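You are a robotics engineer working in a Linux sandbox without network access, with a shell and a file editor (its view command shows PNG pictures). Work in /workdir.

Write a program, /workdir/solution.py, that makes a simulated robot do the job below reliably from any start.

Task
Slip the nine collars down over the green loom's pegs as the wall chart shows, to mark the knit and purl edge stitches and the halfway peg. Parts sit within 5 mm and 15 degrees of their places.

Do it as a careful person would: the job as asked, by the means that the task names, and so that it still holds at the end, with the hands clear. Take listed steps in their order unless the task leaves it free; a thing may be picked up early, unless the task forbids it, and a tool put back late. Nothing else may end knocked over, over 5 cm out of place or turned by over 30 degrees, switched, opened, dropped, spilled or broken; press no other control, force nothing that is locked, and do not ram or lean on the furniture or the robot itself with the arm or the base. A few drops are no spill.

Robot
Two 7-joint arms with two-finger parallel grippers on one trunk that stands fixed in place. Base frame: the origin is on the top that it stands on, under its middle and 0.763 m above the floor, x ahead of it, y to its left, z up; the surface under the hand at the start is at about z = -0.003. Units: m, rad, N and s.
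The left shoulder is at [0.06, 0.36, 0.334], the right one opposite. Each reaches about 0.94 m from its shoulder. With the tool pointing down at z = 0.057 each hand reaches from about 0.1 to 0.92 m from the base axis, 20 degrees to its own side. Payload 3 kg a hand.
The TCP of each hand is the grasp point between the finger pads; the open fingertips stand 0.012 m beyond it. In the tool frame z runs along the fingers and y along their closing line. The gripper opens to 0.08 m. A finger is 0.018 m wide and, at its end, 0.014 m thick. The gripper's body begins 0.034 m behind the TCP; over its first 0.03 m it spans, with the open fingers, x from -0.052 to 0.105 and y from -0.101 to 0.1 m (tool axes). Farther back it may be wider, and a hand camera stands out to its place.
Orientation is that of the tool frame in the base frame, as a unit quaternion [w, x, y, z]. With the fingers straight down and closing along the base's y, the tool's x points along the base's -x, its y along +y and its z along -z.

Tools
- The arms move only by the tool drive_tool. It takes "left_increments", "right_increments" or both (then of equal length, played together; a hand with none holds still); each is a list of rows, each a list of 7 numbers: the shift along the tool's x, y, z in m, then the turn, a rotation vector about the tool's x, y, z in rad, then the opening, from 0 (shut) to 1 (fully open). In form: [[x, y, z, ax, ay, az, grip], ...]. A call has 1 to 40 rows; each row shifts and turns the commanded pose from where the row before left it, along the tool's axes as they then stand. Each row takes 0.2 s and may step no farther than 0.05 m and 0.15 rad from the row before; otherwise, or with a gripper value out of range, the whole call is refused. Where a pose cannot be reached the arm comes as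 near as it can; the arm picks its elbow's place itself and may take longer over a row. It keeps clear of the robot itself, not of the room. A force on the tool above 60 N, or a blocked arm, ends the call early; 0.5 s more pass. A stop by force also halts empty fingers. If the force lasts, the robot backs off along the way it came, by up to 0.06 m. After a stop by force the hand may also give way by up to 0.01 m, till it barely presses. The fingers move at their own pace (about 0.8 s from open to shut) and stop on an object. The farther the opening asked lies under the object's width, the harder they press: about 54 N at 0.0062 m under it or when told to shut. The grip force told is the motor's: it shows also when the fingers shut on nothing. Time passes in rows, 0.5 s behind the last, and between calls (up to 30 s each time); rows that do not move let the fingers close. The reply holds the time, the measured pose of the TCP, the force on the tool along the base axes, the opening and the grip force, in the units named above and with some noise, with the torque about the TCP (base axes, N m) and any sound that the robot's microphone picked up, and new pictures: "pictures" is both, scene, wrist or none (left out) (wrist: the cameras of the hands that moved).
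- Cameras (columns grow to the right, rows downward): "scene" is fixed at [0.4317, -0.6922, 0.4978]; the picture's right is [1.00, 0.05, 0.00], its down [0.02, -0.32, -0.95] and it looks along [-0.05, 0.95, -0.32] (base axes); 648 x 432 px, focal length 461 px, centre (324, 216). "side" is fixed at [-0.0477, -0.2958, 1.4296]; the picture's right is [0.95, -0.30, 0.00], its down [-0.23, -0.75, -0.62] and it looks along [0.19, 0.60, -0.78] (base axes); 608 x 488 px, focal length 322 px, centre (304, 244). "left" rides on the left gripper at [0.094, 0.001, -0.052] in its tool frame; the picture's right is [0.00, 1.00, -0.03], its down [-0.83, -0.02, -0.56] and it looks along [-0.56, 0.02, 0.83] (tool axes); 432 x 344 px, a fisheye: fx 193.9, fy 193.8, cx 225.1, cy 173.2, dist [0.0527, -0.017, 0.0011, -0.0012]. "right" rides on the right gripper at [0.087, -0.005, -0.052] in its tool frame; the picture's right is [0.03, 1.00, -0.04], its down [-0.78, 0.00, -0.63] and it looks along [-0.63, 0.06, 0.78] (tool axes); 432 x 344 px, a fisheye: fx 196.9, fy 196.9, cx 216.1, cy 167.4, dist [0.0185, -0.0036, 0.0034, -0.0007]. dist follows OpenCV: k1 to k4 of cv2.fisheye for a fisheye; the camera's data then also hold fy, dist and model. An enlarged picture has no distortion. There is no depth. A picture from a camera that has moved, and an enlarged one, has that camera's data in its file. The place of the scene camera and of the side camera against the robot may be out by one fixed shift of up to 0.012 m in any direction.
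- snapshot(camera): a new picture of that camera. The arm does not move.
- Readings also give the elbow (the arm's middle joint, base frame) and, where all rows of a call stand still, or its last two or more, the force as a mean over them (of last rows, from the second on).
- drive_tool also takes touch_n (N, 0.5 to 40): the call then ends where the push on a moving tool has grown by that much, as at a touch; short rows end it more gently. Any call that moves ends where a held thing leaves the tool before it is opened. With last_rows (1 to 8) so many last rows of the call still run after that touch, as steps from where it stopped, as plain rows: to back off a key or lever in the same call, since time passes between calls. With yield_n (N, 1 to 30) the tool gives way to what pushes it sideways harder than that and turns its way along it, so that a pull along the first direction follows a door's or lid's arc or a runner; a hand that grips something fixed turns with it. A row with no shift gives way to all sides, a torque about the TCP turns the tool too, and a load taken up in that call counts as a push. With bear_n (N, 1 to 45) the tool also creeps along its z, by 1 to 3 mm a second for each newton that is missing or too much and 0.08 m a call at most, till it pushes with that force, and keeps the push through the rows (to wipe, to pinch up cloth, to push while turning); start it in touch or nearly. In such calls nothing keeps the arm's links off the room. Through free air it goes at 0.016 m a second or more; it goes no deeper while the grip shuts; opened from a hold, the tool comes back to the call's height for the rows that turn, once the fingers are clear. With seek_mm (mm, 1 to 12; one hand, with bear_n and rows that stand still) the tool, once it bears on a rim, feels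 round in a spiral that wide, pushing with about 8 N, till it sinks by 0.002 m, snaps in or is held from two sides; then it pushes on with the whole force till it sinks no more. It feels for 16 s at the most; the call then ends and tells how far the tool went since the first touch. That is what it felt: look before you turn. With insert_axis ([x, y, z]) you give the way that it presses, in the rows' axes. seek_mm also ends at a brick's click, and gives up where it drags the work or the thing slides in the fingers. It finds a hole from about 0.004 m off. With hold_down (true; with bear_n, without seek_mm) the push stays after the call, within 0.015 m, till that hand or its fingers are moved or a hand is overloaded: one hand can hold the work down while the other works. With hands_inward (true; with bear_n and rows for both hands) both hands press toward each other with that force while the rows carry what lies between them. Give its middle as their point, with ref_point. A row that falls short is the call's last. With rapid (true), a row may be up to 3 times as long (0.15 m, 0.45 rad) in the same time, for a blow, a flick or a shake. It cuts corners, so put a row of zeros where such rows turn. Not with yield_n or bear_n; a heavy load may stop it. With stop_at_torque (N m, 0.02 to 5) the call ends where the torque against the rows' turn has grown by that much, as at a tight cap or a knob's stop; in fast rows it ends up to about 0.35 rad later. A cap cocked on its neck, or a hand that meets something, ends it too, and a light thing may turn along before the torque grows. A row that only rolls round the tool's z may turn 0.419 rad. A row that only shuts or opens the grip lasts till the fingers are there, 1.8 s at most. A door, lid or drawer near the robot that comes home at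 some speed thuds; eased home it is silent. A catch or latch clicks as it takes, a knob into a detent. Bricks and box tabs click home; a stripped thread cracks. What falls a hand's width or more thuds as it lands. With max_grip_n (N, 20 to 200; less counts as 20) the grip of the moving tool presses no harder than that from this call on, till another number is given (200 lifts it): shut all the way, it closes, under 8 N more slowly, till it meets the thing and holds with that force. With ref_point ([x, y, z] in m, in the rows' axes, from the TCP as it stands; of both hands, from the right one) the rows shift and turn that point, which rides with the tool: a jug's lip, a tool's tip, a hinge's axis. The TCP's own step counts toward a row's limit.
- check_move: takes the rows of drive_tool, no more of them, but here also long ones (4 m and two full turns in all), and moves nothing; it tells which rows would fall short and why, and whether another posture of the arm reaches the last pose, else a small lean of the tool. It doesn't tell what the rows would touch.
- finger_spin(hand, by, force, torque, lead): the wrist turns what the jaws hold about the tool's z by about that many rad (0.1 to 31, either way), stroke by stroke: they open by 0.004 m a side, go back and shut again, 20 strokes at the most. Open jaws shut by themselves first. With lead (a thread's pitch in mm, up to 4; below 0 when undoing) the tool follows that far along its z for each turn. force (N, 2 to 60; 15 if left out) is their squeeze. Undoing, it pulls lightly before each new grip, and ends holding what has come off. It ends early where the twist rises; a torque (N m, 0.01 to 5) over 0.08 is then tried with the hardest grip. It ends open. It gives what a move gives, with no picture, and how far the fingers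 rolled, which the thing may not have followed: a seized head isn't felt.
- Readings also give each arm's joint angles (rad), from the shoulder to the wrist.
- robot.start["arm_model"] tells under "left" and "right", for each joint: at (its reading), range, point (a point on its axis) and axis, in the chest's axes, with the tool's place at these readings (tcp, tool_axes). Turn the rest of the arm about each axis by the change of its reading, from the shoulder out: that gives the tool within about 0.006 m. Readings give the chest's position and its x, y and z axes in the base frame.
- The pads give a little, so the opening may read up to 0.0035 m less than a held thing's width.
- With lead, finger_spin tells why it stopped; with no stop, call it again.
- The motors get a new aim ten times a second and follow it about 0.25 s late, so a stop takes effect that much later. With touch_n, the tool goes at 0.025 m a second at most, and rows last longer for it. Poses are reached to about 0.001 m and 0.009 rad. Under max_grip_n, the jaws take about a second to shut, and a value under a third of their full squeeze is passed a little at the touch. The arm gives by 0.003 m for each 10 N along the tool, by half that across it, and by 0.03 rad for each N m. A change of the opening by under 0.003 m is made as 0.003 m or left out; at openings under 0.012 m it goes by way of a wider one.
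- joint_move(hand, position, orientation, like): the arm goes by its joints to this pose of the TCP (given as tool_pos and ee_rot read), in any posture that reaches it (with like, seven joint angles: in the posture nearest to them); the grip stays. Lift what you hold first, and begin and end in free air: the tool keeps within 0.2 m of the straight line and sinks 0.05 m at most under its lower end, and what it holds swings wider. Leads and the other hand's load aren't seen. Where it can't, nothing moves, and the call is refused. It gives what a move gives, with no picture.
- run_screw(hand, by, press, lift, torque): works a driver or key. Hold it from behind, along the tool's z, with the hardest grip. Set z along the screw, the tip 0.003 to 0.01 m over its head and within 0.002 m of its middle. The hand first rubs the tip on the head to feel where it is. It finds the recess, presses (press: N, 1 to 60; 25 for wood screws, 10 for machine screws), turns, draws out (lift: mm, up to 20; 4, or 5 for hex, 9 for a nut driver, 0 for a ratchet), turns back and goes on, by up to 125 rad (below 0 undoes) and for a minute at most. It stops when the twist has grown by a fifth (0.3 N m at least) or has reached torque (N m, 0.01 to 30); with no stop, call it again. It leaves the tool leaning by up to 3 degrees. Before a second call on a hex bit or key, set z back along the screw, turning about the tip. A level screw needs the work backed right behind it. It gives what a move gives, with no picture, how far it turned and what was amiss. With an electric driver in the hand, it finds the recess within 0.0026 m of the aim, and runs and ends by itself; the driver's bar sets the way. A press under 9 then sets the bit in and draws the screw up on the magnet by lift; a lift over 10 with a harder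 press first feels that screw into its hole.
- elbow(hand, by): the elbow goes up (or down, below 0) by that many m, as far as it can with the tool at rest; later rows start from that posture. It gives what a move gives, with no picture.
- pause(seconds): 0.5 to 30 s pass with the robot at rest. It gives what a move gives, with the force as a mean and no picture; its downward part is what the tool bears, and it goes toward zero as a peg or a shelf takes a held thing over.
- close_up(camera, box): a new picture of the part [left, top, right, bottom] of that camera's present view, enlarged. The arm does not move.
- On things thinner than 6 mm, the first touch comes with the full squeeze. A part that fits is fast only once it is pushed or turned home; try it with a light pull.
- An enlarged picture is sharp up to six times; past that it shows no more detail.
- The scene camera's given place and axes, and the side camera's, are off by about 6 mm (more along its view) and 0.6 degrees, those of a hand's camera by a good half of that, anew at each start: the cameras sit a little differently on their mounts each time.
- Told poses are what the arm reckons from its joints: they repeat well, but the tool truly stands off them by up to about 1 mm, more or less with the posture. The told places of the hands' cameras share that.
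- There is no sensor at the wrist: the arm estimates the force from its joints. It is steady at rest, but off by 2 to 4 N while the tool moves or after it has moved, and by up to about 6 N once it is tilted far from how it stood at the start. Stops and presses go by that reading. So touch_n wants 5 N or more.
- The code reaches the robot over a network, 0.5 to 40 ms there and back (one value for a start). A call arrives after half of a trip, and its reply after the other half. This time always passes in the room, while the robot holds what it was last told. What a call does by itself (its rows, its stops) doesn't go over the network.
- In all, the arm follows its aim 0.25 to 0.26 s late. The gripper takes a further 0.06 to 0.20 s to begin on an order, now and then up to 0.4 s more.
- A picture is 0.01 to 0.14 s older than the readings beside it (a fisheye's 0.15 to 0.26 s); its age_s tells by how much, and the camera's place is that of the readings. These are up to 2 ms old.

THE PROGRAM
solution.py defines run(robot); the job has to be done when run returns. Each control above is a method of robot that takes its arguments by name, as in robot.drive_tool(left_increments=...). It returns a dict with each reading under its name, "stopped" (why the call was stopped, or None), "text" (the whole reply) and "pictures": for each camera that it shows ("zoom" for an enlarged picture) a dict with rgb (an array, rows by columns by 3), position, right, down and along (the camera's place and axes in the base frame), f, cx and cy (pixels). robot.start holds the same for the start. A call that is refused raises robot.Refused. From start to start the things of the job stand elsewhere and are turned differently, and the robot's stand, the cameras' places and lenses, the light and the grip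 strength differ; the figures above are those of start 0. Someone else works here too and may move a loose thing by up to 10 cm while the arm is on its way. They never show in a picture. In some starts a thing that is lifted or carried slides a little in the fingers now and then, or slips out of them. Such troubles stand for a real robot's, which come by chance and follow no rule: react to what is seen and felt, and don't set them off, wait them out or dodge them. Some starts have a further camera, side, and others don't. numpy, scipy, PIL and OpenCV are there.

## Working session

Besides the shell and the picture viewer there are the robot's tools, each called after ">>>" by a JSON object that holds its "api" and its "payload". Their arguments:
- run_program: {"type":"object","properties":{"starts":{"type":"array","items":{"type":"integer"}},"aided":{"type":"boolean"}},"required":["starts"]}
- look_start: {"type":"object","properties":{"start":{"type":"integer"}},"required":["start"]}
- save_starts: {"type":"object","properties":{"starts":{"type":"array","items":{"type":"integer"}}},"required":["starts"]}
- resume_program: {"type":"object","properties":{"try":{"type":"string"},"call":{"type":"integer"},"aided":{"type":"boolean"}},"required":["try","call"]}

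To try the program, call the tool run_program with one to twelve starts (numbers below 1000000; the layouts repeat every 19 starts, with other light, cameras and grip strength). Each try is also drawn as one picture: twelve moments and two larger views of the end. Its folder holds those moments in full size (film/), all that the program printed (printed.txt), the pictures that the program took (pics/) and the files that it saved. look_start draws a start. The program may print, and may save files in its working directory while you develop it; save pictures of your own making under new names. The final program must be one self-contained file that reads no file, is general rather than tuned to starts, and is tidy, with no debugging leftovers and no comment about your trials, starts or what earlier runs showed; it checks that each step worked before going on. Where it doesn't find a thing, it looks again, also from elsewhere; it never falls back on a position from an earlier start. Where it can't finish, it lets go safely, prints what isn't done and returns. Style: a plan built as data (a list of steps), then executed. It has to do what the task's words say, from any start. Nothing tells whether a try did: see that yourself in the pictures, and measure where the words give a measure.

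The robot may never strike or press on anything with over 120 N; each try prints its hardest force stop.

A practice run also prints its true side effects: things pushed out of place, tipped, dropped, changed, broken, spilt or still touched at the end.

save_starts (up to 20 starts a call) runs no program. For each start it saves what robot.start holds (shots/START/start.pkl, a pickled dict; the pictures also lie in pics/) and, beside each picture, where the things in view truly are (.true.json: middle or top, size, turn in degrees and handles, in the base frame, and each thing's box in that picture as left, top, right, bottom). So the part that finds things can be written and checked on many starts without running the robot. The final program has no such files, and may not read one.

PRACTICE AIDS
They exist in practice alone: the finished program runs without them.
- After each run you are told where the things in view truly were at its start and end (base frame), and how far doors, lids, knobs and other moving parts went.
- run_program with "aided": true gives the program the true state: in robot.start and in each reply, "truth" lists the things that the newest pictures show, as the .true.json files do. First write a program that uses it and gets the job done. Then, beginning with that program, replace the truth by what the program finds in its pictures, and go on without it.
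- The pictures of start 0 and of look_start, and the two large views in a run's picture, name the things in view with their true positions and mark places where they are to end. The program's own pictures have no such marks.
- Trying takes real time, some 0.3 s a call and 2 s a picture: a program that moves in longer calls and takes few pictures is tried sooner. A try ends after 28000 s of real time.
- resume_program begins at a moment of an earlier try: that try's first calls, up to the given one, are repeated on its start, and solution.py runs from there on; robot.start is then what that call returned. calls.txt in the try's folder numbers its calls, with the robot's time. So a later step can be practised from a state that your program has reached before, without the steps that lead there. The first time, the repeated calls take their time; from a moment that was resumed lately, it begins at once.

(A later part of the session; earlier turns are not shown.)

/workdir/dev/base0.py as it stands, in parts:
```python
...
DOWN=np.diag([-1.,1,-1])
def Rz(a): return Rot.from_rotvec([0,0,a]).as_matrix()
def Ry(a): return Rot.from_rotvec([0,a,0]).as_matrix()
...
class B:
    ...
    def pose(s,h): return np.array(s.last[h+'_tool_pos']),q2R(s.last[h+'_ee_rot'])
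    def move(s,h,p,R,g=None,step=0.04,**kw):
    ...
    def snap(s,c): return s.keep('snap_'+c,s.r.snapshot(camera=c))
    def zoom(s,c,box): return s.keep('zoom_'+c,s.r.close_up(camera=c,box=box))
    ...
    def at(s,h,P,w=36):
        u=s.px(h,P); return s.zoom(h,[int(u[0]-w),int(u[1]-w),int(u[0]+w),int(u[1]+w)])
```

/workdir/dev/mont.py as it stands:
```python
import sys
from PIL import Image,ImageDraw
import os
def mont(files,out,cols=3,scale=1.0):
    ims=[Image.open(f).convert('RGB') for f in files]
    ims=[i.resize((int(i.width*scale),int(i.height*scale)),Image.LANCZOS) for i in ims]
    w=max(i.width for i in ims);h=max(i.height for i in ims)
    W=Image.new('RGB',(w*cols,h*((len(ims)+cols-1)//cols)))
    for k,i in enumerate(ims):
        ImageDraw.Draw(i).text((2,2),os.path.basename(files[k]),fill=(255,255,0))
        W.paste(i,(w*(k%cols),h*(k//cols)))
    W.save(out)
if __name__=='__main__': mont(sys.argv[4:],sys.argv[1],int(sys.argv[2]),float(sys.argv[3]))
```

View /workdir/v/a.png

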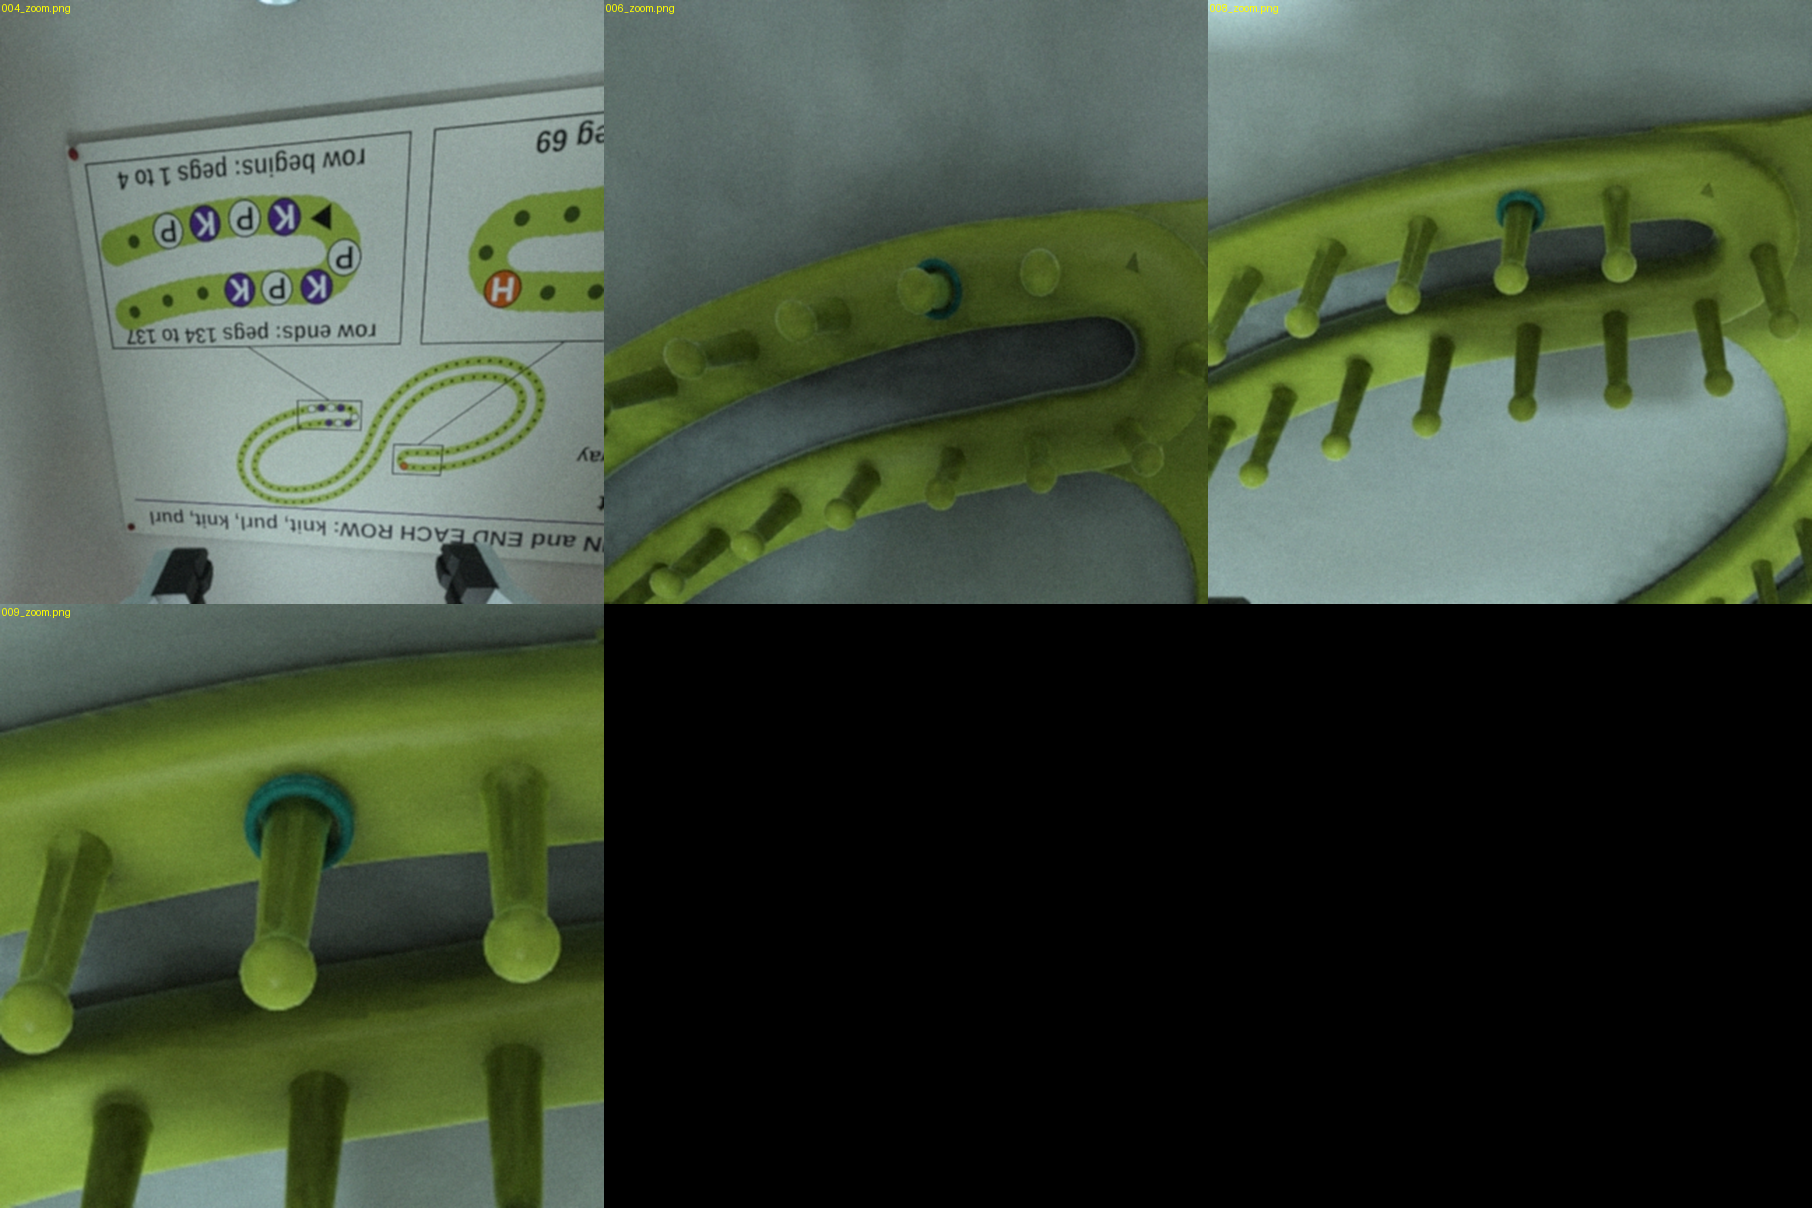

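```bash
cd /workdir; sed -i 's/u=s.px(h,P); return/u=np.clip(s.px(h,P),w,[432-w,344-w]); return/' dev/base0.py
sed -i "s/print('move',h,p,.*/s.last['stopped'] and print('move',h,p,s.last['stopped'])/" dev/base0.py
cat dev/base0.py - > solution.py <<'E'
def run(robot):
    b=B(robot)
    b.move('left',[0.35,0.55,0.35],DOWN)
    def sc(P,w):
        c=robot.start['pictures']['scene']; v=np.array([c['right'],c['down'],c['along']])@(np.array(P)-c['position'])
        u=c['f']*v[:2]/v[2]+[c['cx'],c['cy']]; u=np.clip(u,w,[648-w,432-w])
        r=b.zoom('scene',[int(u[0]-w),int(u[1]-w),int(u[0]+w),int(u[1]+w)]); print(b.last['right_tool_pos'],b.last['right_finger_gap'])
    P=np.array([0.42,-0.40,0.49])
    b.move('right',P,DOWN,g=0.15); b.move('right',P,DOWN)
    sc(P+[0,0,0.005],50)
    b.at('right',P-[0,0,0.005],40)
    b.move('right',P,Rz(np.pi/2)@DOWN)
    sc(P+[0,0,0.005],50)
    P=np.array([0.42,-0.2,0.2])
    b.move('right',P,DOWN,g=1)
    b.at('right',P+[0,0.044,-0.005],30)
    b.at('right',P+[0,-0.044,-0.005],30)
    b.move('right',P,DOWN,g=0);b.move('right',P,DOWN,g=0);b.move('right',P,DOWN,g=0)
    r=b.at('right',P-[0,0,0.005],36)
    print(r.keys()); print(b.last['text'])
E
```

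```text
(no output)
```

>>> {"api": "run_program", "payload": {"starts": [0], "aided": true}}

```text
start 0: the program ran to its end; ended at 16 s after 14 calls; force stops 0; side effects: none; picture: runs/005_start0/film.png
truly, at the start (base frame, m): serpentine knitting loom middle [0.339, 0.183, 0.013], turned -81.0 degrees; knit peg collar middle [0.226, 0.078, 0.012], turned 89.0 degrees; purl peg collar middle [0.147, 0.13, 0.0], turned -6.0 degrees; knit peg collar middle [0.222, 0.029, 0.012], turned -7.0 degrees; purl peg collar middle [0.184, 0.086, 0.012], turned 100.0 degrees; knit peg collar middle [0.194, 0.048, 0.012], turned 84.0 degrees; purl peg collar middle [0.229, 0.002, 0.012], turned -58.0 degrees; knit peg collar middle [0.186, -0.049, 0.0], turned -114.0 degrees; purl peg collar middle [0.173, -0.02, 0.0], turned 167.0 degrees; halfway peg collar middle [0.203, -0.013, 0.012], turned 157.0 degrees; bead jar lid middle [0.702, -0.048, 0.086], turned -54.0 degrees; crochet hook middle [0.563, 0.048, -0.001], turned -92.0 degrees; bead jar middle [0.702, -0.048, 0.043], turned -54.0 degrees; crochet hook middle [0.617, 0.095, 0.001], turned -86.0 degrees; notions dish middle [0.706, 0.051, 0.013], turned -81.0 degrees; hook pot middle [0.688, 0.175, 0.041], turned -93.0 degrees
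truly, at the end (base frame, m): serpentine knitting loom middle [0.339, 0.183, 0.013], turned -81.0 degrees; knit peg collar middle [0.226, 0.078, 0.012], turned 89.0 degrees; purl peg collar middle [0.147, 0.13, 0.0], turned -6.0 degrees; knit peg collar middle [0.222, 0.029, 0.012], turned -7.0 degrees; purl peg collar middle [0.184, 0.086, 0.012], turned 100.0 degrees; knit peg collar middle [0.194, 0.048, 0.012], turned 84.0 degrees; purl peg collar middle [0.229, 0.002, 0.012], turned -58.0 degrees; knit peg collar middle [0.186, -0.049, 0.0], turned -114.0 degrees; purl peg collar middle [0.173, -0.02, 0.0], turned 167.0 degrees; halfway peg collar middle [0.203, -0.013, 0.012], turned 157.0 degrees; spot key middle [0.506, -0.164, 0.009], slid to -0.0 (shut 0.0, open 0.001); lamp key middle [0.503, -0.142, 0.009], slid to -0.0 (shut 0.0, open 0.001); lamp remote middle [0.502, -0.137, 0.003], turned -83.0 degrees; ring stitch marker middle [0.313, -0.171, -0.002], turned -19.0 degrees; knitted swatch middle [0.343, -0.291, 0.001], its own corners [[0.226, -0.213, 0.001], [0.257, -0.397, 0.002], [0.452, -0.365, 0.001], [0.421, -0.181, 0.001]], 100% lying open; ring stitch marker middle [0.264, -0.163, -0.002], turned -8.0 degrees
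truly, parts that move: count key slides from 0 (shut) to 1 (open) mm: -0 at the start, -0 to -0 on the way, -0 at the end; reset key slides from 0 (shut) to 1 (open) mm: -0 at the start, -0 to -0 on the way, -0 at the end; spot key slides from 0 (shut) to 1 (open) mm: -0 at the start, -0 to -0 on the way, -0 at the end; lamp key slides from 0 (shut) to 1 (open) mm: -0 at the start, -0 to -0 on the way, -0 at the end
[0.4201, -0.4005, 0.4904] 0.0119
[0.4203, -0.4001, 0.49] 0.0119
dict_keys(['stopped', 'text', '5.23 times; it has an f, cx and cy of its own', 'truth', 'pictures'])
time_s: 15.7
left_tool_pos: [0.3499, 0.5498, 0.3499]
left_ee_rot: [0.0, 0.0, 1.0, 0.0]
left_ft_force: [0.6, -1.2, 1.5]
left_wrist_torque: [0.14, -0.03, 0.05]
left_finger_gap: 0.0799
left_gripper_force: 0.0
left_joint angles: [-0.408, -0.66, -0.154, 2.634, -0.103, 1.162, -0.489]
left_elbow: [-0.0641, 0.32, 0.6341]
right_tool_pos: [0.42, -0.1994, 0.1992]
right_ee_rot: [0.0, -0.002, 1.0, -0.003]
right_ft_force: [-0.9, -0.2, -0.8]
right_wrist_torque: [0.01, -0.15, 0.07]
right_finger_gap: 0.0
right_gripper_force: 41.7
right_joint angles: [0.51, -0.234, -0.094, 2.719, -0.044, 0.66, 0.45]
right_elbow: [0.069, -0.364, 0.6602]
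right joints allow a turn about the tool's z of: [1.745, -4.712]
chest position: [-0.0001, 0.0, 0.3338]
chest axes: [[1.0, 0.0, 0.0], [0.0, 1.0, 0.0], [0.0, 0.0, 1.0]]
```

```bash
cd /workdir; python3 dev/mont.py v/a.png 3 1.0 $(ls runs/005_start0/pics/*.png | grep -v /000_)
```

```text
(no output)
```

View /workdir/v/a.png

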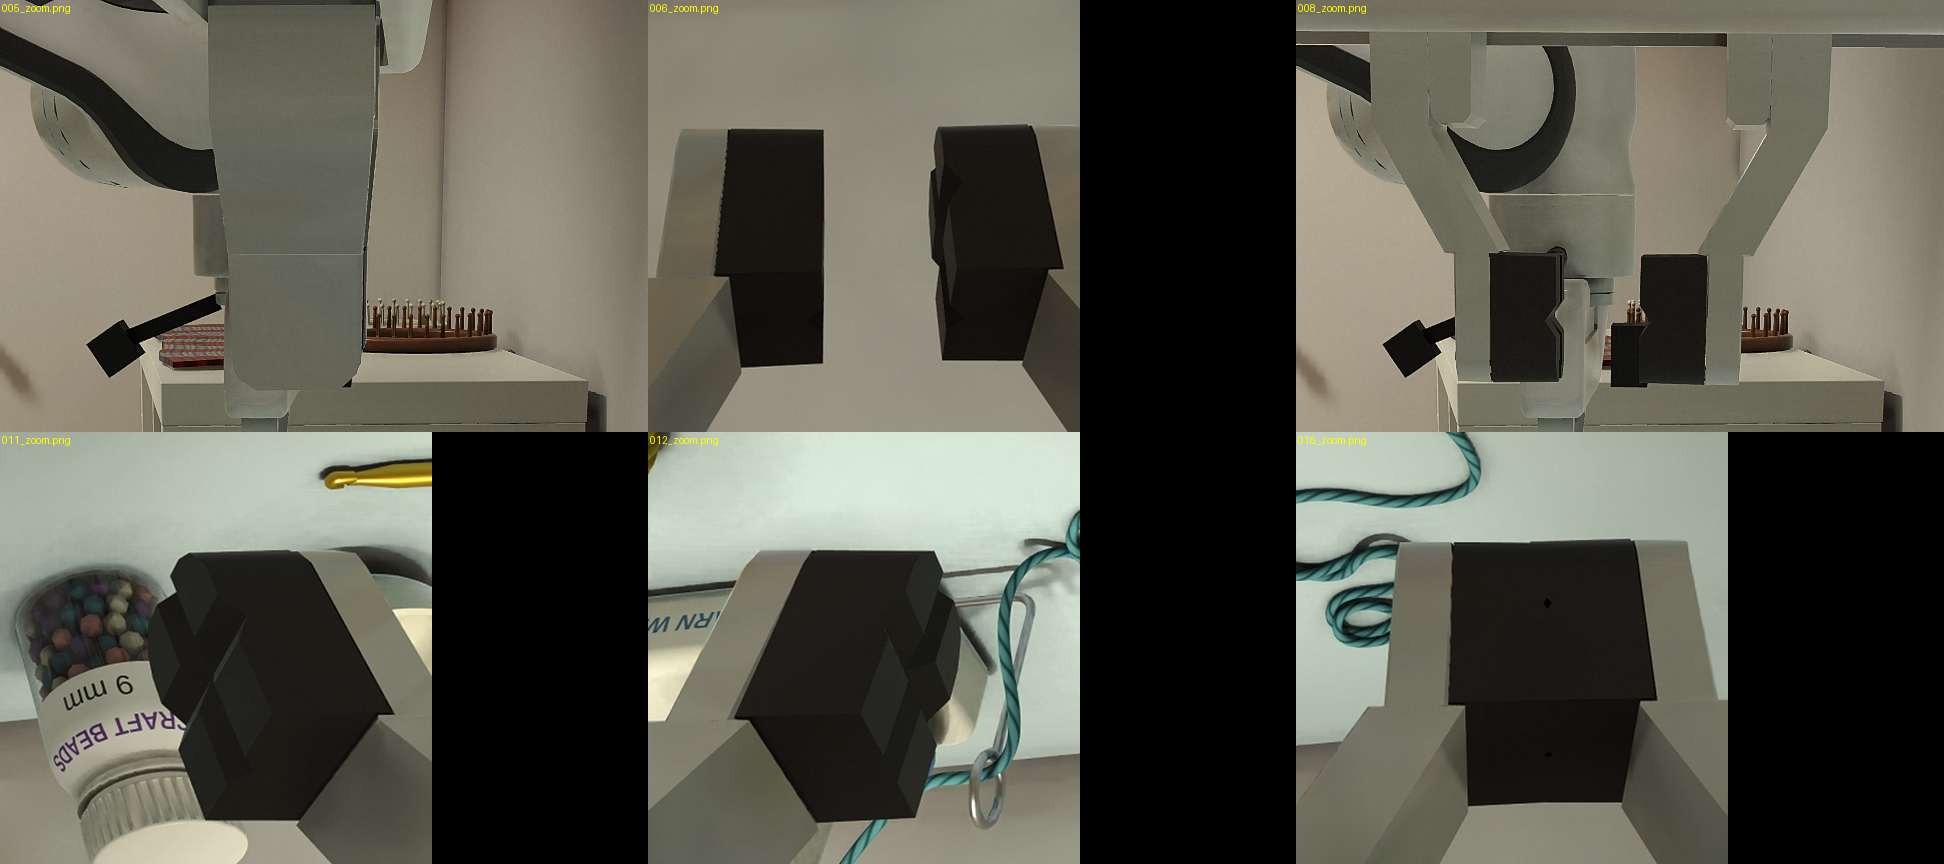

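```bash
cd /workdir; cat dev/base0.py - > solution.py <<'E'
def run(robot):
    b=B(robot)
    b.move('left',[0.35,0.55,0.35],DOWN)
    h='right'
    b.move(h,[0.38,0.12,0.25],Ry(0.5)@DOWN)
    b.snap(h)
    p,R=b.pose(h)
    b.at(h,p+R@[0,0.044,0.004],30); b.at(h,p+R@[0,-0.044,0.004],30)
    b.move(h,p,R,g=0.3);b.move(h,p,R,g=0.3); print('gap',b.last[h+'_finger_gap'])
    b.at(h,p+R@[0,0.016,0.004],30); b.at(h,p+R@[0,-0.016,0.004],30)
    b.g[h]=1
    for P in ([0.34,0.0],[0.42,-0.02],[0.44,0.07],[0.38,0.15],[0.30,0.21],[0.24,0.29],[0.26,0.38],[0.34,0.36]):
        for dy in(-0.035,0.035):
            Rr=Rz(0.6)
            b.move(h,np.array([*P,0.11])+Rr@[0.02,dy,0],Rr@DOWN); b.last=robot.pause(seconds=0.5)
            b.at(h,[*P,0.025],75)
    for P,yaw in (([0.312,0.10],0.2),([0.312,0.10],1.8),([0.312,0.10],3.3),([0.366,0.266],3.3),([0.366,0.266],1.8),([0.366,0.266],0.2)):
        for dy in(-0.03,0.03):
            Rr=Rz(yaw)
            b.move(h,np.array([*P,0.08])+Rr@[0.0,dy,0],Rr@DOWN); b.last=robot.pause(seconds=0.5)
            b.at(h,[*P,0.025],60)
    b.move(h,[0.3,0.1,0.08],DOWN)
    np.set_printoptions(precision=2,suppress=True)
    p0=b.pose(h)[0]; c=np.zeros(3)
    for d in ([0,0,0],[0,0,0],[.5,0,0],[.5,0,0],[.5,0,0],[-.5,0,0],[-.5,0,0],[0,.5,0],[0,.5,0],[0,-.3,0],[0,0,5],[0,0,5],[0,0,5],[0,0,-15],[0,0,15],[0,0,0],[20,0,0],[-20,0,0],[0,20,0],[0,-20,0],[0,0,0]):
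        b.last=robot.drive_tool(right_increments=[[d[0]/1e3,d[1]/1e3,d[2]/1e3,0,0,0,1]])
        c+=DOWN@d
        e=(b.pose(h)[0]-p0)*1e3-c
        b.last=robot.pause(seconds=0.5)
        print(d,e,(b.pose(h)[0]-p0)*1e3-c,b.last[h+'_ee_rot'],b.last[h+'_ft_force'])
E
```

```text
(no output)
```

>>> {"api": "run_program", "payload": {"starts": [0], "aided": true}}

```text
start 0: the program ran to its end; ended at 112 s after 136 calls; force stops 0; side effects: none; picture: runs/006_start0/film.png
truly, at the start (base frame, m): serpentine knitting loom middle [0.339, 0.183, 0.013], turned -81.0 degrees; knit peg collar middle [0.226, 0.078, 0.012], turned 89.0 degrees; purl peg collar middle [0.147, 0.13, 0.0], turned -6.0 degrees; knit peg collar middle [0.222, 0.029, 0.012], turned -7.0 degrees; purl peg collar middle [0.184, 0.086, 0.012], turned 100.0 degrees; knit peg collar middle [0.194, 0.048, 0.012], turned 84.0 degrees; purl peg collar middle [0.229, 0.002, 0.012], turned -58.0 degrees; knit peg collar middle [0.186, -0.049, 0.0], turned -114.0 degrees; purl peg collar middle [0.173, -0.02, 0.0], turned 167.0 degrees; halfway peg collar middle [0.203, -0.013, 0.012], turned 157.0 degrees; bead jar lid middle [0.702, -0.048, 0.086], turned -54.0 degrees; crochet hook middle [0.563, 0.048, -0.001], turned -92.0 degrees; bead jar middle [0.702, -0.048, 0.043], turned -54.0 degrees; crochet hook middle [0.617, 0.095, 0.001], turned -86.0 degrees; notions dish middle [0.706, 0.051, 0.013], turned -81.0 degrees; hook pot middle [0.688, 0.175, 0.041], turned -93.0 degrees
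truly, at the end (base frame, m): serpentine knitting loom middle [0.339, 0.183, 0.013], turned -81.0 degrees; knit peg collar middle [0.226, 0.078, 0.012], turned 89.0 degrees; purl peg collar middle [0.147, 0.13, 0.0], turned -6.0 degrees; knit peg collar middle [0.222, 0.029, 0.012], turned -7.0 degrees; purl peg collar middle [0.184, 0.086, 0.012], turned 100.0 degrees; knit peg collar middle [0.194, 0.048, 0.012], turned 84.0 degrees; purl peg collar middle [0.229, 0.002, 0.012], turned -58.0 degrees; knit peg collar middle [0.186, -0.049, 0.0], turned -114.0 degrees; purl peg collar middle [0.173, -0.02, 0.0], turned 167.0 degrees; halfway peg collar middle [0.203, -0.013, 0.012], turned 157.0 degrees; collar stand middle [0.21, 0.029, 0.007], turned -79.0 degrees; crochet hook middle [0.563, 0.048, -0.001], turned -92.0 degrees; ring stitch marker middle [0.313, -0.171, -0.002], turned -19.0 degrees; lamp remote middle [0.502, -0.137, 0.003], turned -83.0 degrees; lamp key middle [0.503, -0.142, 0.009], slid to -0.0 (shut 0.0, open 0.001); crochet hook middle [0.617, 0.095, 0.001], turned -86.0 degrees
truly, parts that move: lamp key slides from 0 (shut) to 1 (open) mm: -0 at the start, -0 to -0 on the way, -0 at the end; spot key slides from 0 (shut) to 1 (open) mm: -0 at the start, -0 to -0 on the way, -0 at the end; reset key slides from 0 (shut) to 1 (open) mm: -0 at the start, -0 to -0 on the way, -0 at the end; count key slides from 0 (shut) to 1 (open) mm: -0 at the start, -0 to -0 on the way, -0 at the end
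gap 0.0243
[0, 0, 0] [ 0.1  0.8 -0.3] [ 0.2  0.9 -0.3] [0.0, 0.003, 1.0, 0.001] [0.1, 0.4, 0.7]
[0, 0, 0] [ 0.2  0.9 -0.3] [ 0.2  0.9 -0.3] [0.0, 0.003, 1.0, 0.001] [-0.3, 0.1, 0.8]
[0.5, 0, 0] [-0.6  0.7 -0.4] [-0.5  0.7 -0.4] [0.0, 0.003, 1.0, 0.001] [0.0, -0.4, 0.4]
[0.5, 0, 0] [-0.   0.7 -0.4] [-0.   0.7 -0.4] [0.0, 0.003, 1.0, 0.001] [0.0, -0.4, 0.4]
[0.5, 0, 0] [-0.4  0.6  0.2] [-0.4  0.7 -0.2] [0.0, 0.003, 1.0, 0.001] [0.5, 1.2, 1.0]
[-0.5, 0, 0] [-0.9  0.7 -0.2] [-0.9  0.7 -0.2] [0.0, 0.003, 1.0, 0.001] [0.3, 1.0, 1.0]
[-0.5, 0, 0] [-0.4  1.  -0.1] [-0.4  1.  -0.1] [0.0, 0.003, 1.0, 0.001] [-0.6, 0.1, -0.1]
[0, 0.5, 0] [-0.4  0.5 -0.1] [-0.4  0.5 -0.1] [0.0, 0.003, 1.0, 0.001] [-0.7, -0.1, -0.1]
[0, 0.5, 0] [-0.6  1.1 -0.1] [-0.6  1.1  0. ] [0.0, 0.003, 1.0, 0.001] [-1.7, 0.2, 0.3]
[0, -0.3, 0] [-0.6  1.4 -0.1] [-0.6  1.4 -0.1] [0.0, 0.003, 1.0, 0.001] [-1.4, 0.2, 0.4]
[0, 0, 5] [-0.2  1.1  0.1] [-0.3  1.2  0.2] [0.0, 0.003, 1.0, 0.001] [-0.8, 0.9, 0.6]
[0, 0, 5] [-0.3  1.6  0.1] [-0.4  1.3 -0.4] [0.0, 0.003, 1.0, 0.001] [0.8, -1.5, 0.1]
[0, 0, 5] [-0.3  1.1 -0.1] [-0.2  1.1  0.1] [0.0, 0.003, 1.0, 0.001] [0.7, -0.3, 2.3]
[0, 0, -15] [-0.4  0.9  0.6] [-0.4  0.9  0.3] [0.0, 0.003, 1.0, 0.001] [-0.3, -1.7, 0.5]
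[0, 0, 15] [-0.3  1.   0.4] [-0.3  1.1  0.2] [0.0, 0.003, 1.0, 0.001] [1.0, -1.3, 0.4]
[0, 0, 0] [-0.3  1.1  0.2] [-0.3  1.1  0.2] [0.0, 0.003, 1.0, 0.001] [0.9, -1.6, 0.4]
[20, 0, 0] [-0.4  0.5  0.1] [-0.3  0.6  0. ] [0.0, 0.003, 1.0, 0.001] [-0.1, -0.2, 0.2]
[-20, 0, 0] [-1.3  1.  -0.2] [-0.1  0.8 -0.2] [0.0, 0.003, 1.0, 0.001] [0.4, 0.1, 3.3]
[0, 20, 0] [-0.2  0.5  0.2] [-0.   0.5  0.6] [0.0, 0.003, 1.0, 0.001] [0.7, 0.2, 2.8]
[0, -20, 0] [ 0.1  0.9 -0.1] [-0.   1.  -0.1] [0.0, 0.003, 1.0, 0.001] [2.0, 0.9, 0.0]
[0, 0, 0] [-0.   1.  -0.1] [-0.   1.  -0.1] [0.0, 0.003, 1.0, 0.001] [1.6, 0.8, -0.3]
```

```bash
cd /workdir; cat > dev/vis0.py <<'E'
import numpy as np, cv2, pickle, glob
from scipy.spatial.transform import Rotation as Rot
from scipy import ndimage as ndi
np.set_printoptions(precision=4,suppress=True,linewidth=170)
class View:
    def __init__(s,p):
        s.p=p; s.rgb=p['rgb']; s.R=np.array([p['right'],p['down'],p['along']]); s.c=np.array(p['position']); s._g=None
        s.R=Rot.from_matrix(s.R).as_matrix()
    def project(s,P):
        v=(np.asarray(P)-s.c)@s.R.T; p=s.p
        if 'dist' in p:
            r=np.hypot(v[...,0],v[...,1])+1e-12; t=np.arctan2(r,v[...,2]); k=p['dist']
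            m=t*(1+k[0]*t**2+k[1]*t**4+k[2]*t**6+k[3]*t**8)/r
        else: m=1/np.maximum(v[...,2],1e-4)
        return np.stack([p['cx']+p['f']*m*v[...,0],p['cy']+p.get('fy',p['f'])*m*v[...,1]],-1)-0.5
    def ray(s,uv):
        uv=np.asarray(uv,float)+0.5; d=np.stack([(uv[...,0]-s.p['cx'])/s.p['f'],(uv[...,1]-s.p['cy'])/s.p['f'],np.ones(uv.shape[:-1])],-1)@s.R
        return d/np.linalg.norm(d,axis=-1,keepdims=True)
    def plan(s,xs,ys,z):
        P=np.stack([*np.meshgrid(xs,ys,indexing='ij'),np.full((len(xs),len(ys)),z)],-1)
        uv=s.project(P).astype(np.float32); return cv2.remap(s.rgb,uv[...,0],uv[...,1],cv2.INTER_LINEAR)
    def grad(s):
        if s._g is None:
            L=np.log(cv2.GaussianBlur(s.rgb.astype(np.float32),(0,0),1.0)+20)
            s._g=np.dstack([cv2.Sobel(L,-1,1,0,scale=1/8),cv2.Sobel(L,-1,0,1,scale=1/8)])
        return s._g
    def edge(s,uv,n):
        g=s.grad(); sh=uv.shape[:-1]; u=uv.reshape(-1,2)
        G=np.stack([ndi.map_coordinates(g[...,i],[u[:,1],u[:,0]],order=1) for i in range(6)],-1).reshape(*sh,2,3)
        a=((G[...,0,:]*n[...,:1]+G[...,1,:]*n[...,1:])**2).sum(-1); t=(G**2).sum((-1,-2))
        return a,t
def load(run):
    out=[]
    for f in sorted(glob.glob(f'runs/{run}/*.pkl')):
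        r=pickle.load(open(f,'rb')); v=View(list(r['pictures'].values())[0]); v.truth=r.get('truth'); out.append(v)
    return out
def ball(v,C,r,n=24):
    d=C-v.c; d/=np.linalg.norm(d,axis=-1,keepdims=True)
    a=np.cross(d,[0,0,1.]); a/=np.linalg.norm(a,axis=-1,keepdims=True); b=np.cross(a,d)
    t=np.linspace(-0.7,np.pi+0.7,n)[:,None]
    o=np.cos(t)*a[...,None,:]+np.sin(t)*b[...,None,:]; tn=-np.sin(t)*a[...,None,:]+np.cos(t)*b[...,None,:]
    uv=v.project(C[...,None,:]+r*o); T=v.project(C[...,None,:]+r*o+1e-5*tn)-uv
    T/=np.linalg.norm(T,axis=-1,keepdims=True)
    return uv,np.stack([-T[...,1],T[...,0]],-1)
def save(name,ims,cols=3):
    h=max(i.shape[0] for i in ims);w=max(i.shape[1] for i in ims)
    W=np.zeros((h*((len(ims)+cols-1)//cols),w*cols,3),np.uint8)
    for k,i in enumerate(ims):
        if i.ndim==2: i=np.dstack([i]*3)
        W[h*(k//cols):h*(k//cols)+i.shape[0],w*(k%cols):w*(k%cols)+i.shape[1]]=np.clip(i,0,255)
    cv2.imwrite(name,W[...,::-1])
E
cat > dev/m1.py <<'E'
from vis0 import *
V=load('006_start0'); print(len(V))
xs=np.arange(0.19,0.49,0.0005); ys=np.arange(-0.1,0.46,0.0005)
best=None
for z in (0.023,0.025,0.027,0.029,0.031):
    acc=np.zeros((len(xs),len(ys)));cnt=acc.copy()
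    P=np.stack([*np.meshgrid(xs,ys,indexing='ij'),np.full(acc.shape,z)],-1)
    for v in V[5:21]:
        if not hasattr(v,'S'):
            g=np.stack(np.meshgrid(np.arange(0,432,2),np.arange(0,432,2)),-1); d=v.ray(g); C=v.c+d*((0.027-v.c[2])/np.minimum(d[...,2:],-0.1))
            a,t=v.edge(*ball(v,C,0.0023,14)); v.S=((2*a-t)/(t+0.02**2)).mean(-1).astype(np.float32)
        uv=v.project(P).astype(np.float32)/2; ok=(uv>5).all(-1)&(uv<210).all(-1)&(np.linalg.norm(P-v.c,axis=-1)<0.21)
        acc+=cv2.remap(v.S,uv[...,0],uv[...,1],1)*ok;cnt+=ok
    m=acc/np.maximum(cnt,1.5); sc=np.sort(m.ravel())[-500:].mean(); print(z,sc)
    if best is None or sc>best[0]: best=(sc,z,m)
sc,z,m=best
pk=np.argwhere((m==ndi.maximum_filter(m,35))&(m>0.3)); print(len(pk))
im=V[0].plan(xs,ys,z)
g=im.astype(float); green=ndi.binary_dilation(g[...,1]>1.3*g[...,2]+5,iterations=14)
pk=pk[green[pk[:,0],pk[:,1]]]; print(len(pk))
for p in pk: cv2.circle(im,(int(p[1]),int(p[0])),5,(255,0,0),1)
np.save('dev/pk.npy',np.c_[xs[pk[:,0]],ys[pk[:,1]],np.full(len(pk),z)])
save('v/a.png',[im],1)
E
time PYTHONPATH=dev python3 dev/m1.py
```

```text
Traceback (most recent call last):
  File "/workdir/dev/m1.py", line 1, in <module>
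    from vis0 import *
  File "/workdir/dev/vis0.py", line 1, in <module>
    import numpy as np, cv2, pickle, glob
ModuleNotFoundError: No module named 'cv2'

real	0m0.200s
user	0m0.185s
sys	0m0.029s
```

View /workdir/v/a.png

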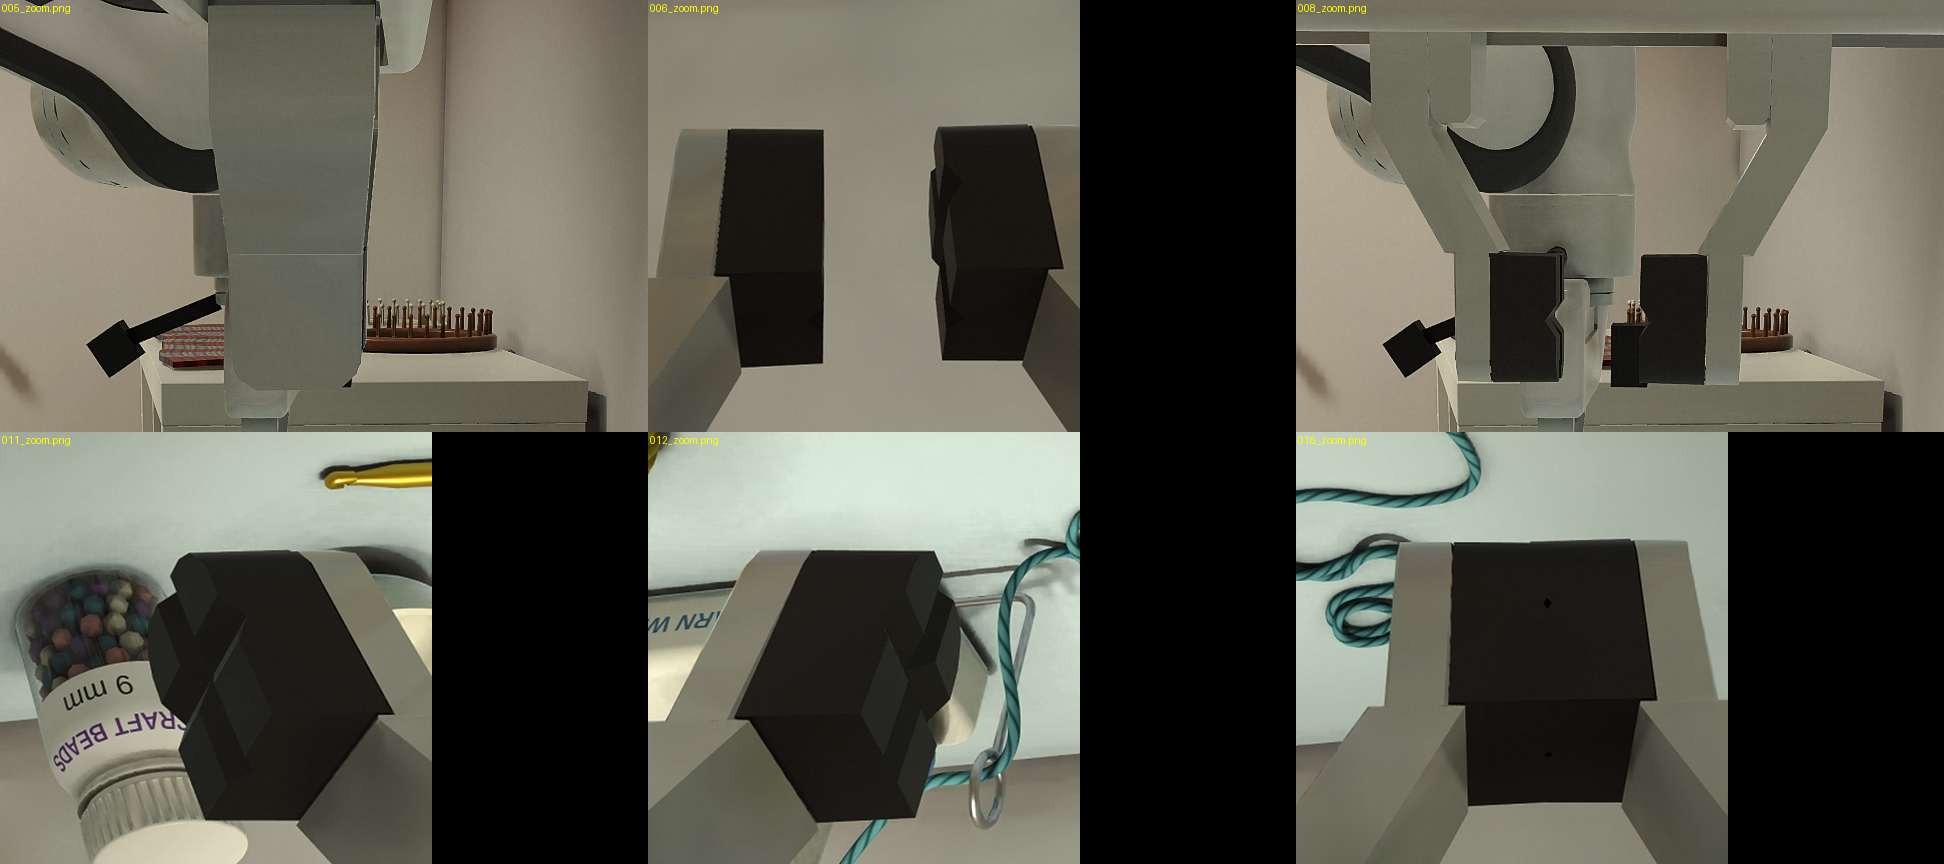

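```bash
cd /workdir; echo $PYTHONPATH; rm v/a.png; time python3 dev/m1.py
```

```text
33
0.023 0.4032287984086821
0.025 0.3816250993843811
0.027 0.45541076835493244
0.029 0.6199303707424552
0.031 0.691251453012228
139
123
real	0m8.279s
user	0m7.805s
sys	0m0.536s
```

View /workdir/v/a.png

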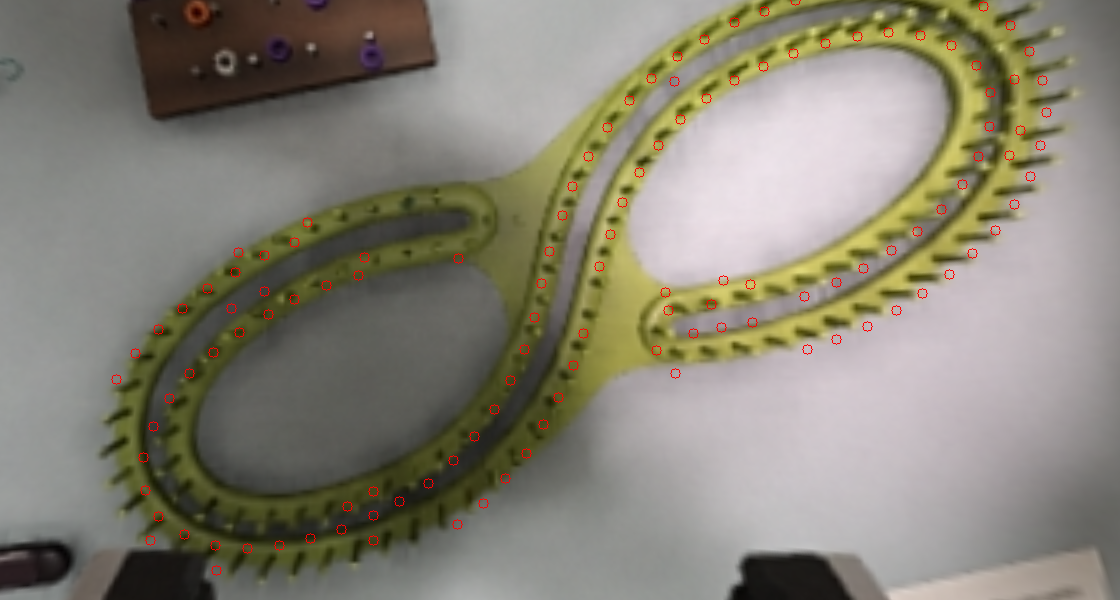

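```bash
cd /workdir; cat > dev/m2.py <<'E'
from vis0 import *
from scipy.optimize import least_squares, minimize
from scipy.spatial import cKDTree
V=load('006_start0')[5:]
def detect(v):
    g=np.stack(np.meshgrid(np.arange(0,432,2),np.arange(0,432,2)),-1); d=v.ray(g); L=(0.0305-v.c[2])/np.minimum(d[...,2:],-0.1); C=v.c+d*L
    a,t=v.edge(*ball(v,C,0.0023,14)); S=((2*a-t)/(t+0.02**2)).mean(-1)
    pk=np.argwhere((S==ndi.maximum_filter(S,13))&(S>0.45)&(L[...,0]<0.2))
    C=C[pk[:,0],pk[:,1]]; uv,n=ball(v,C,0.0023,40); sh=np.zeros((len(C),3)); o=np.arange(-3,3.01,0.1)
    for it in range(3):
        q=uv+sh[:,None,:2]+n*sh[:,None,2:]
        a,t=v.edge(q[:,:,None]+o[:,None]*n[:,:,None],n[:,:,None]); e=o[a.argmax(-1)]; w=np.minimum(np.sqrt(a.max(-1))/0.04,1)/(1+(e/0.7)**2)
        A=np.concatenate([n,np.ones_like(n[...,:1])],-1)
        sh+=np.linalg.solve(np.einsum('ij,ijk,ijl->ikl',w,A,A)+np.diag([.01,.01,4]),np.einsum('ij,ijk->ik',w*e,A)[...,None])[...,0]
    return v.project(C)+sh[:,:2], np.median(sh[:,2]*np.linalg.norm(C-v.c,axis=1)/v.p['f'])
D=[detect(v) for v in V]; print([len(d[0]) for d in D],np.array([d[1] for d in D])*1e3)
pickle.dump([d[0] for d in D],open('dev/D.pkl','wb'))
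D=[d[0] for d in D]
def pts(x):
    out=[]
    for v,uv in zip(V,D):
        d=v.ray(uv); d=(d@v.R.T)@Rot.from_rotvec(x[3:6]).as_matrix().T@v.R; c=v.c+x[:3]@v.R
        out.append(c+d*((0.027-c[2])/d[:,2:]))
    return np.concatenate(out)
def cost(x,s):
    P=pts(x*[1e-3,1e-3,1e-3,3e-3,3e-3,3e-3]); pr=cKDTree(P).query_pairs(3*s,output_type='ndarray')
    return -np.exp(-((P[pr[:,0]]-P[pr[:,1]])**2).sum(1)/2/s**2).sum()+(x[3:]**2).sum()*3
x=np.zeros(6)
for s in(0.003,0.0015,0.0007):
    x=minimize(cost,x,args=(s,),method='Powell').x; print(x)
x=x*[1e-3,1e-3,1e-3,3e-3,3e-3,3e-3]
P=pts(x); np.save('dev/P.npy',P); np.save('dev/x.npy',x)
im=np.zeros((700,1120,3),np.uint8)
for p in P: cv2.circle(im,(int((p[1]+.1)/.0005),int((p[0]-.16)/.0005)),1,(255,255,255),-1)
for p in 2*np.array([.339,.183,0])-P: cv2.circle(im,(int((p[1]+.1)/.0005),int((p[0]-.16)/.0005)),1,(255,0,0),-1)
save('v/a.png',[im],1)
E
time python3 dev/m2.py
```

```text
[34, 36, 45, 47, 39, 39, 41, 40, 43, 55, 42, 34, 47, 40, 30, 28, 25, 27, 26, 19, 17, 18, 27, 20, 28, 27, 18, 26] [-0.0057 -0.0818 -0.0628 -0.0035 -0.0111  0.0014  0.1058 -0.023   0.0081  0.0087  0.0056 -0.0769 -0.0829 -0.0662  0.148  -0.0122 -0.0301 -0.0254  0.1039  0.1028  0.0591
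  0.0937  0.0549  0.0901  0.1885  0.1685  0.0144  0.0386]
[-2.2917  0.2978  4.9043 -0.0062 -0.1797 -0.2062]
[-2.0458  0.043   4.681   0.0621 -0.7328 -0.5948]
[-1.6965  0.1515  4.7     0.3158 -1.5067 -0.7866]
real	0m10.032s
user	0m9.525s
sys	0m0.559s
```

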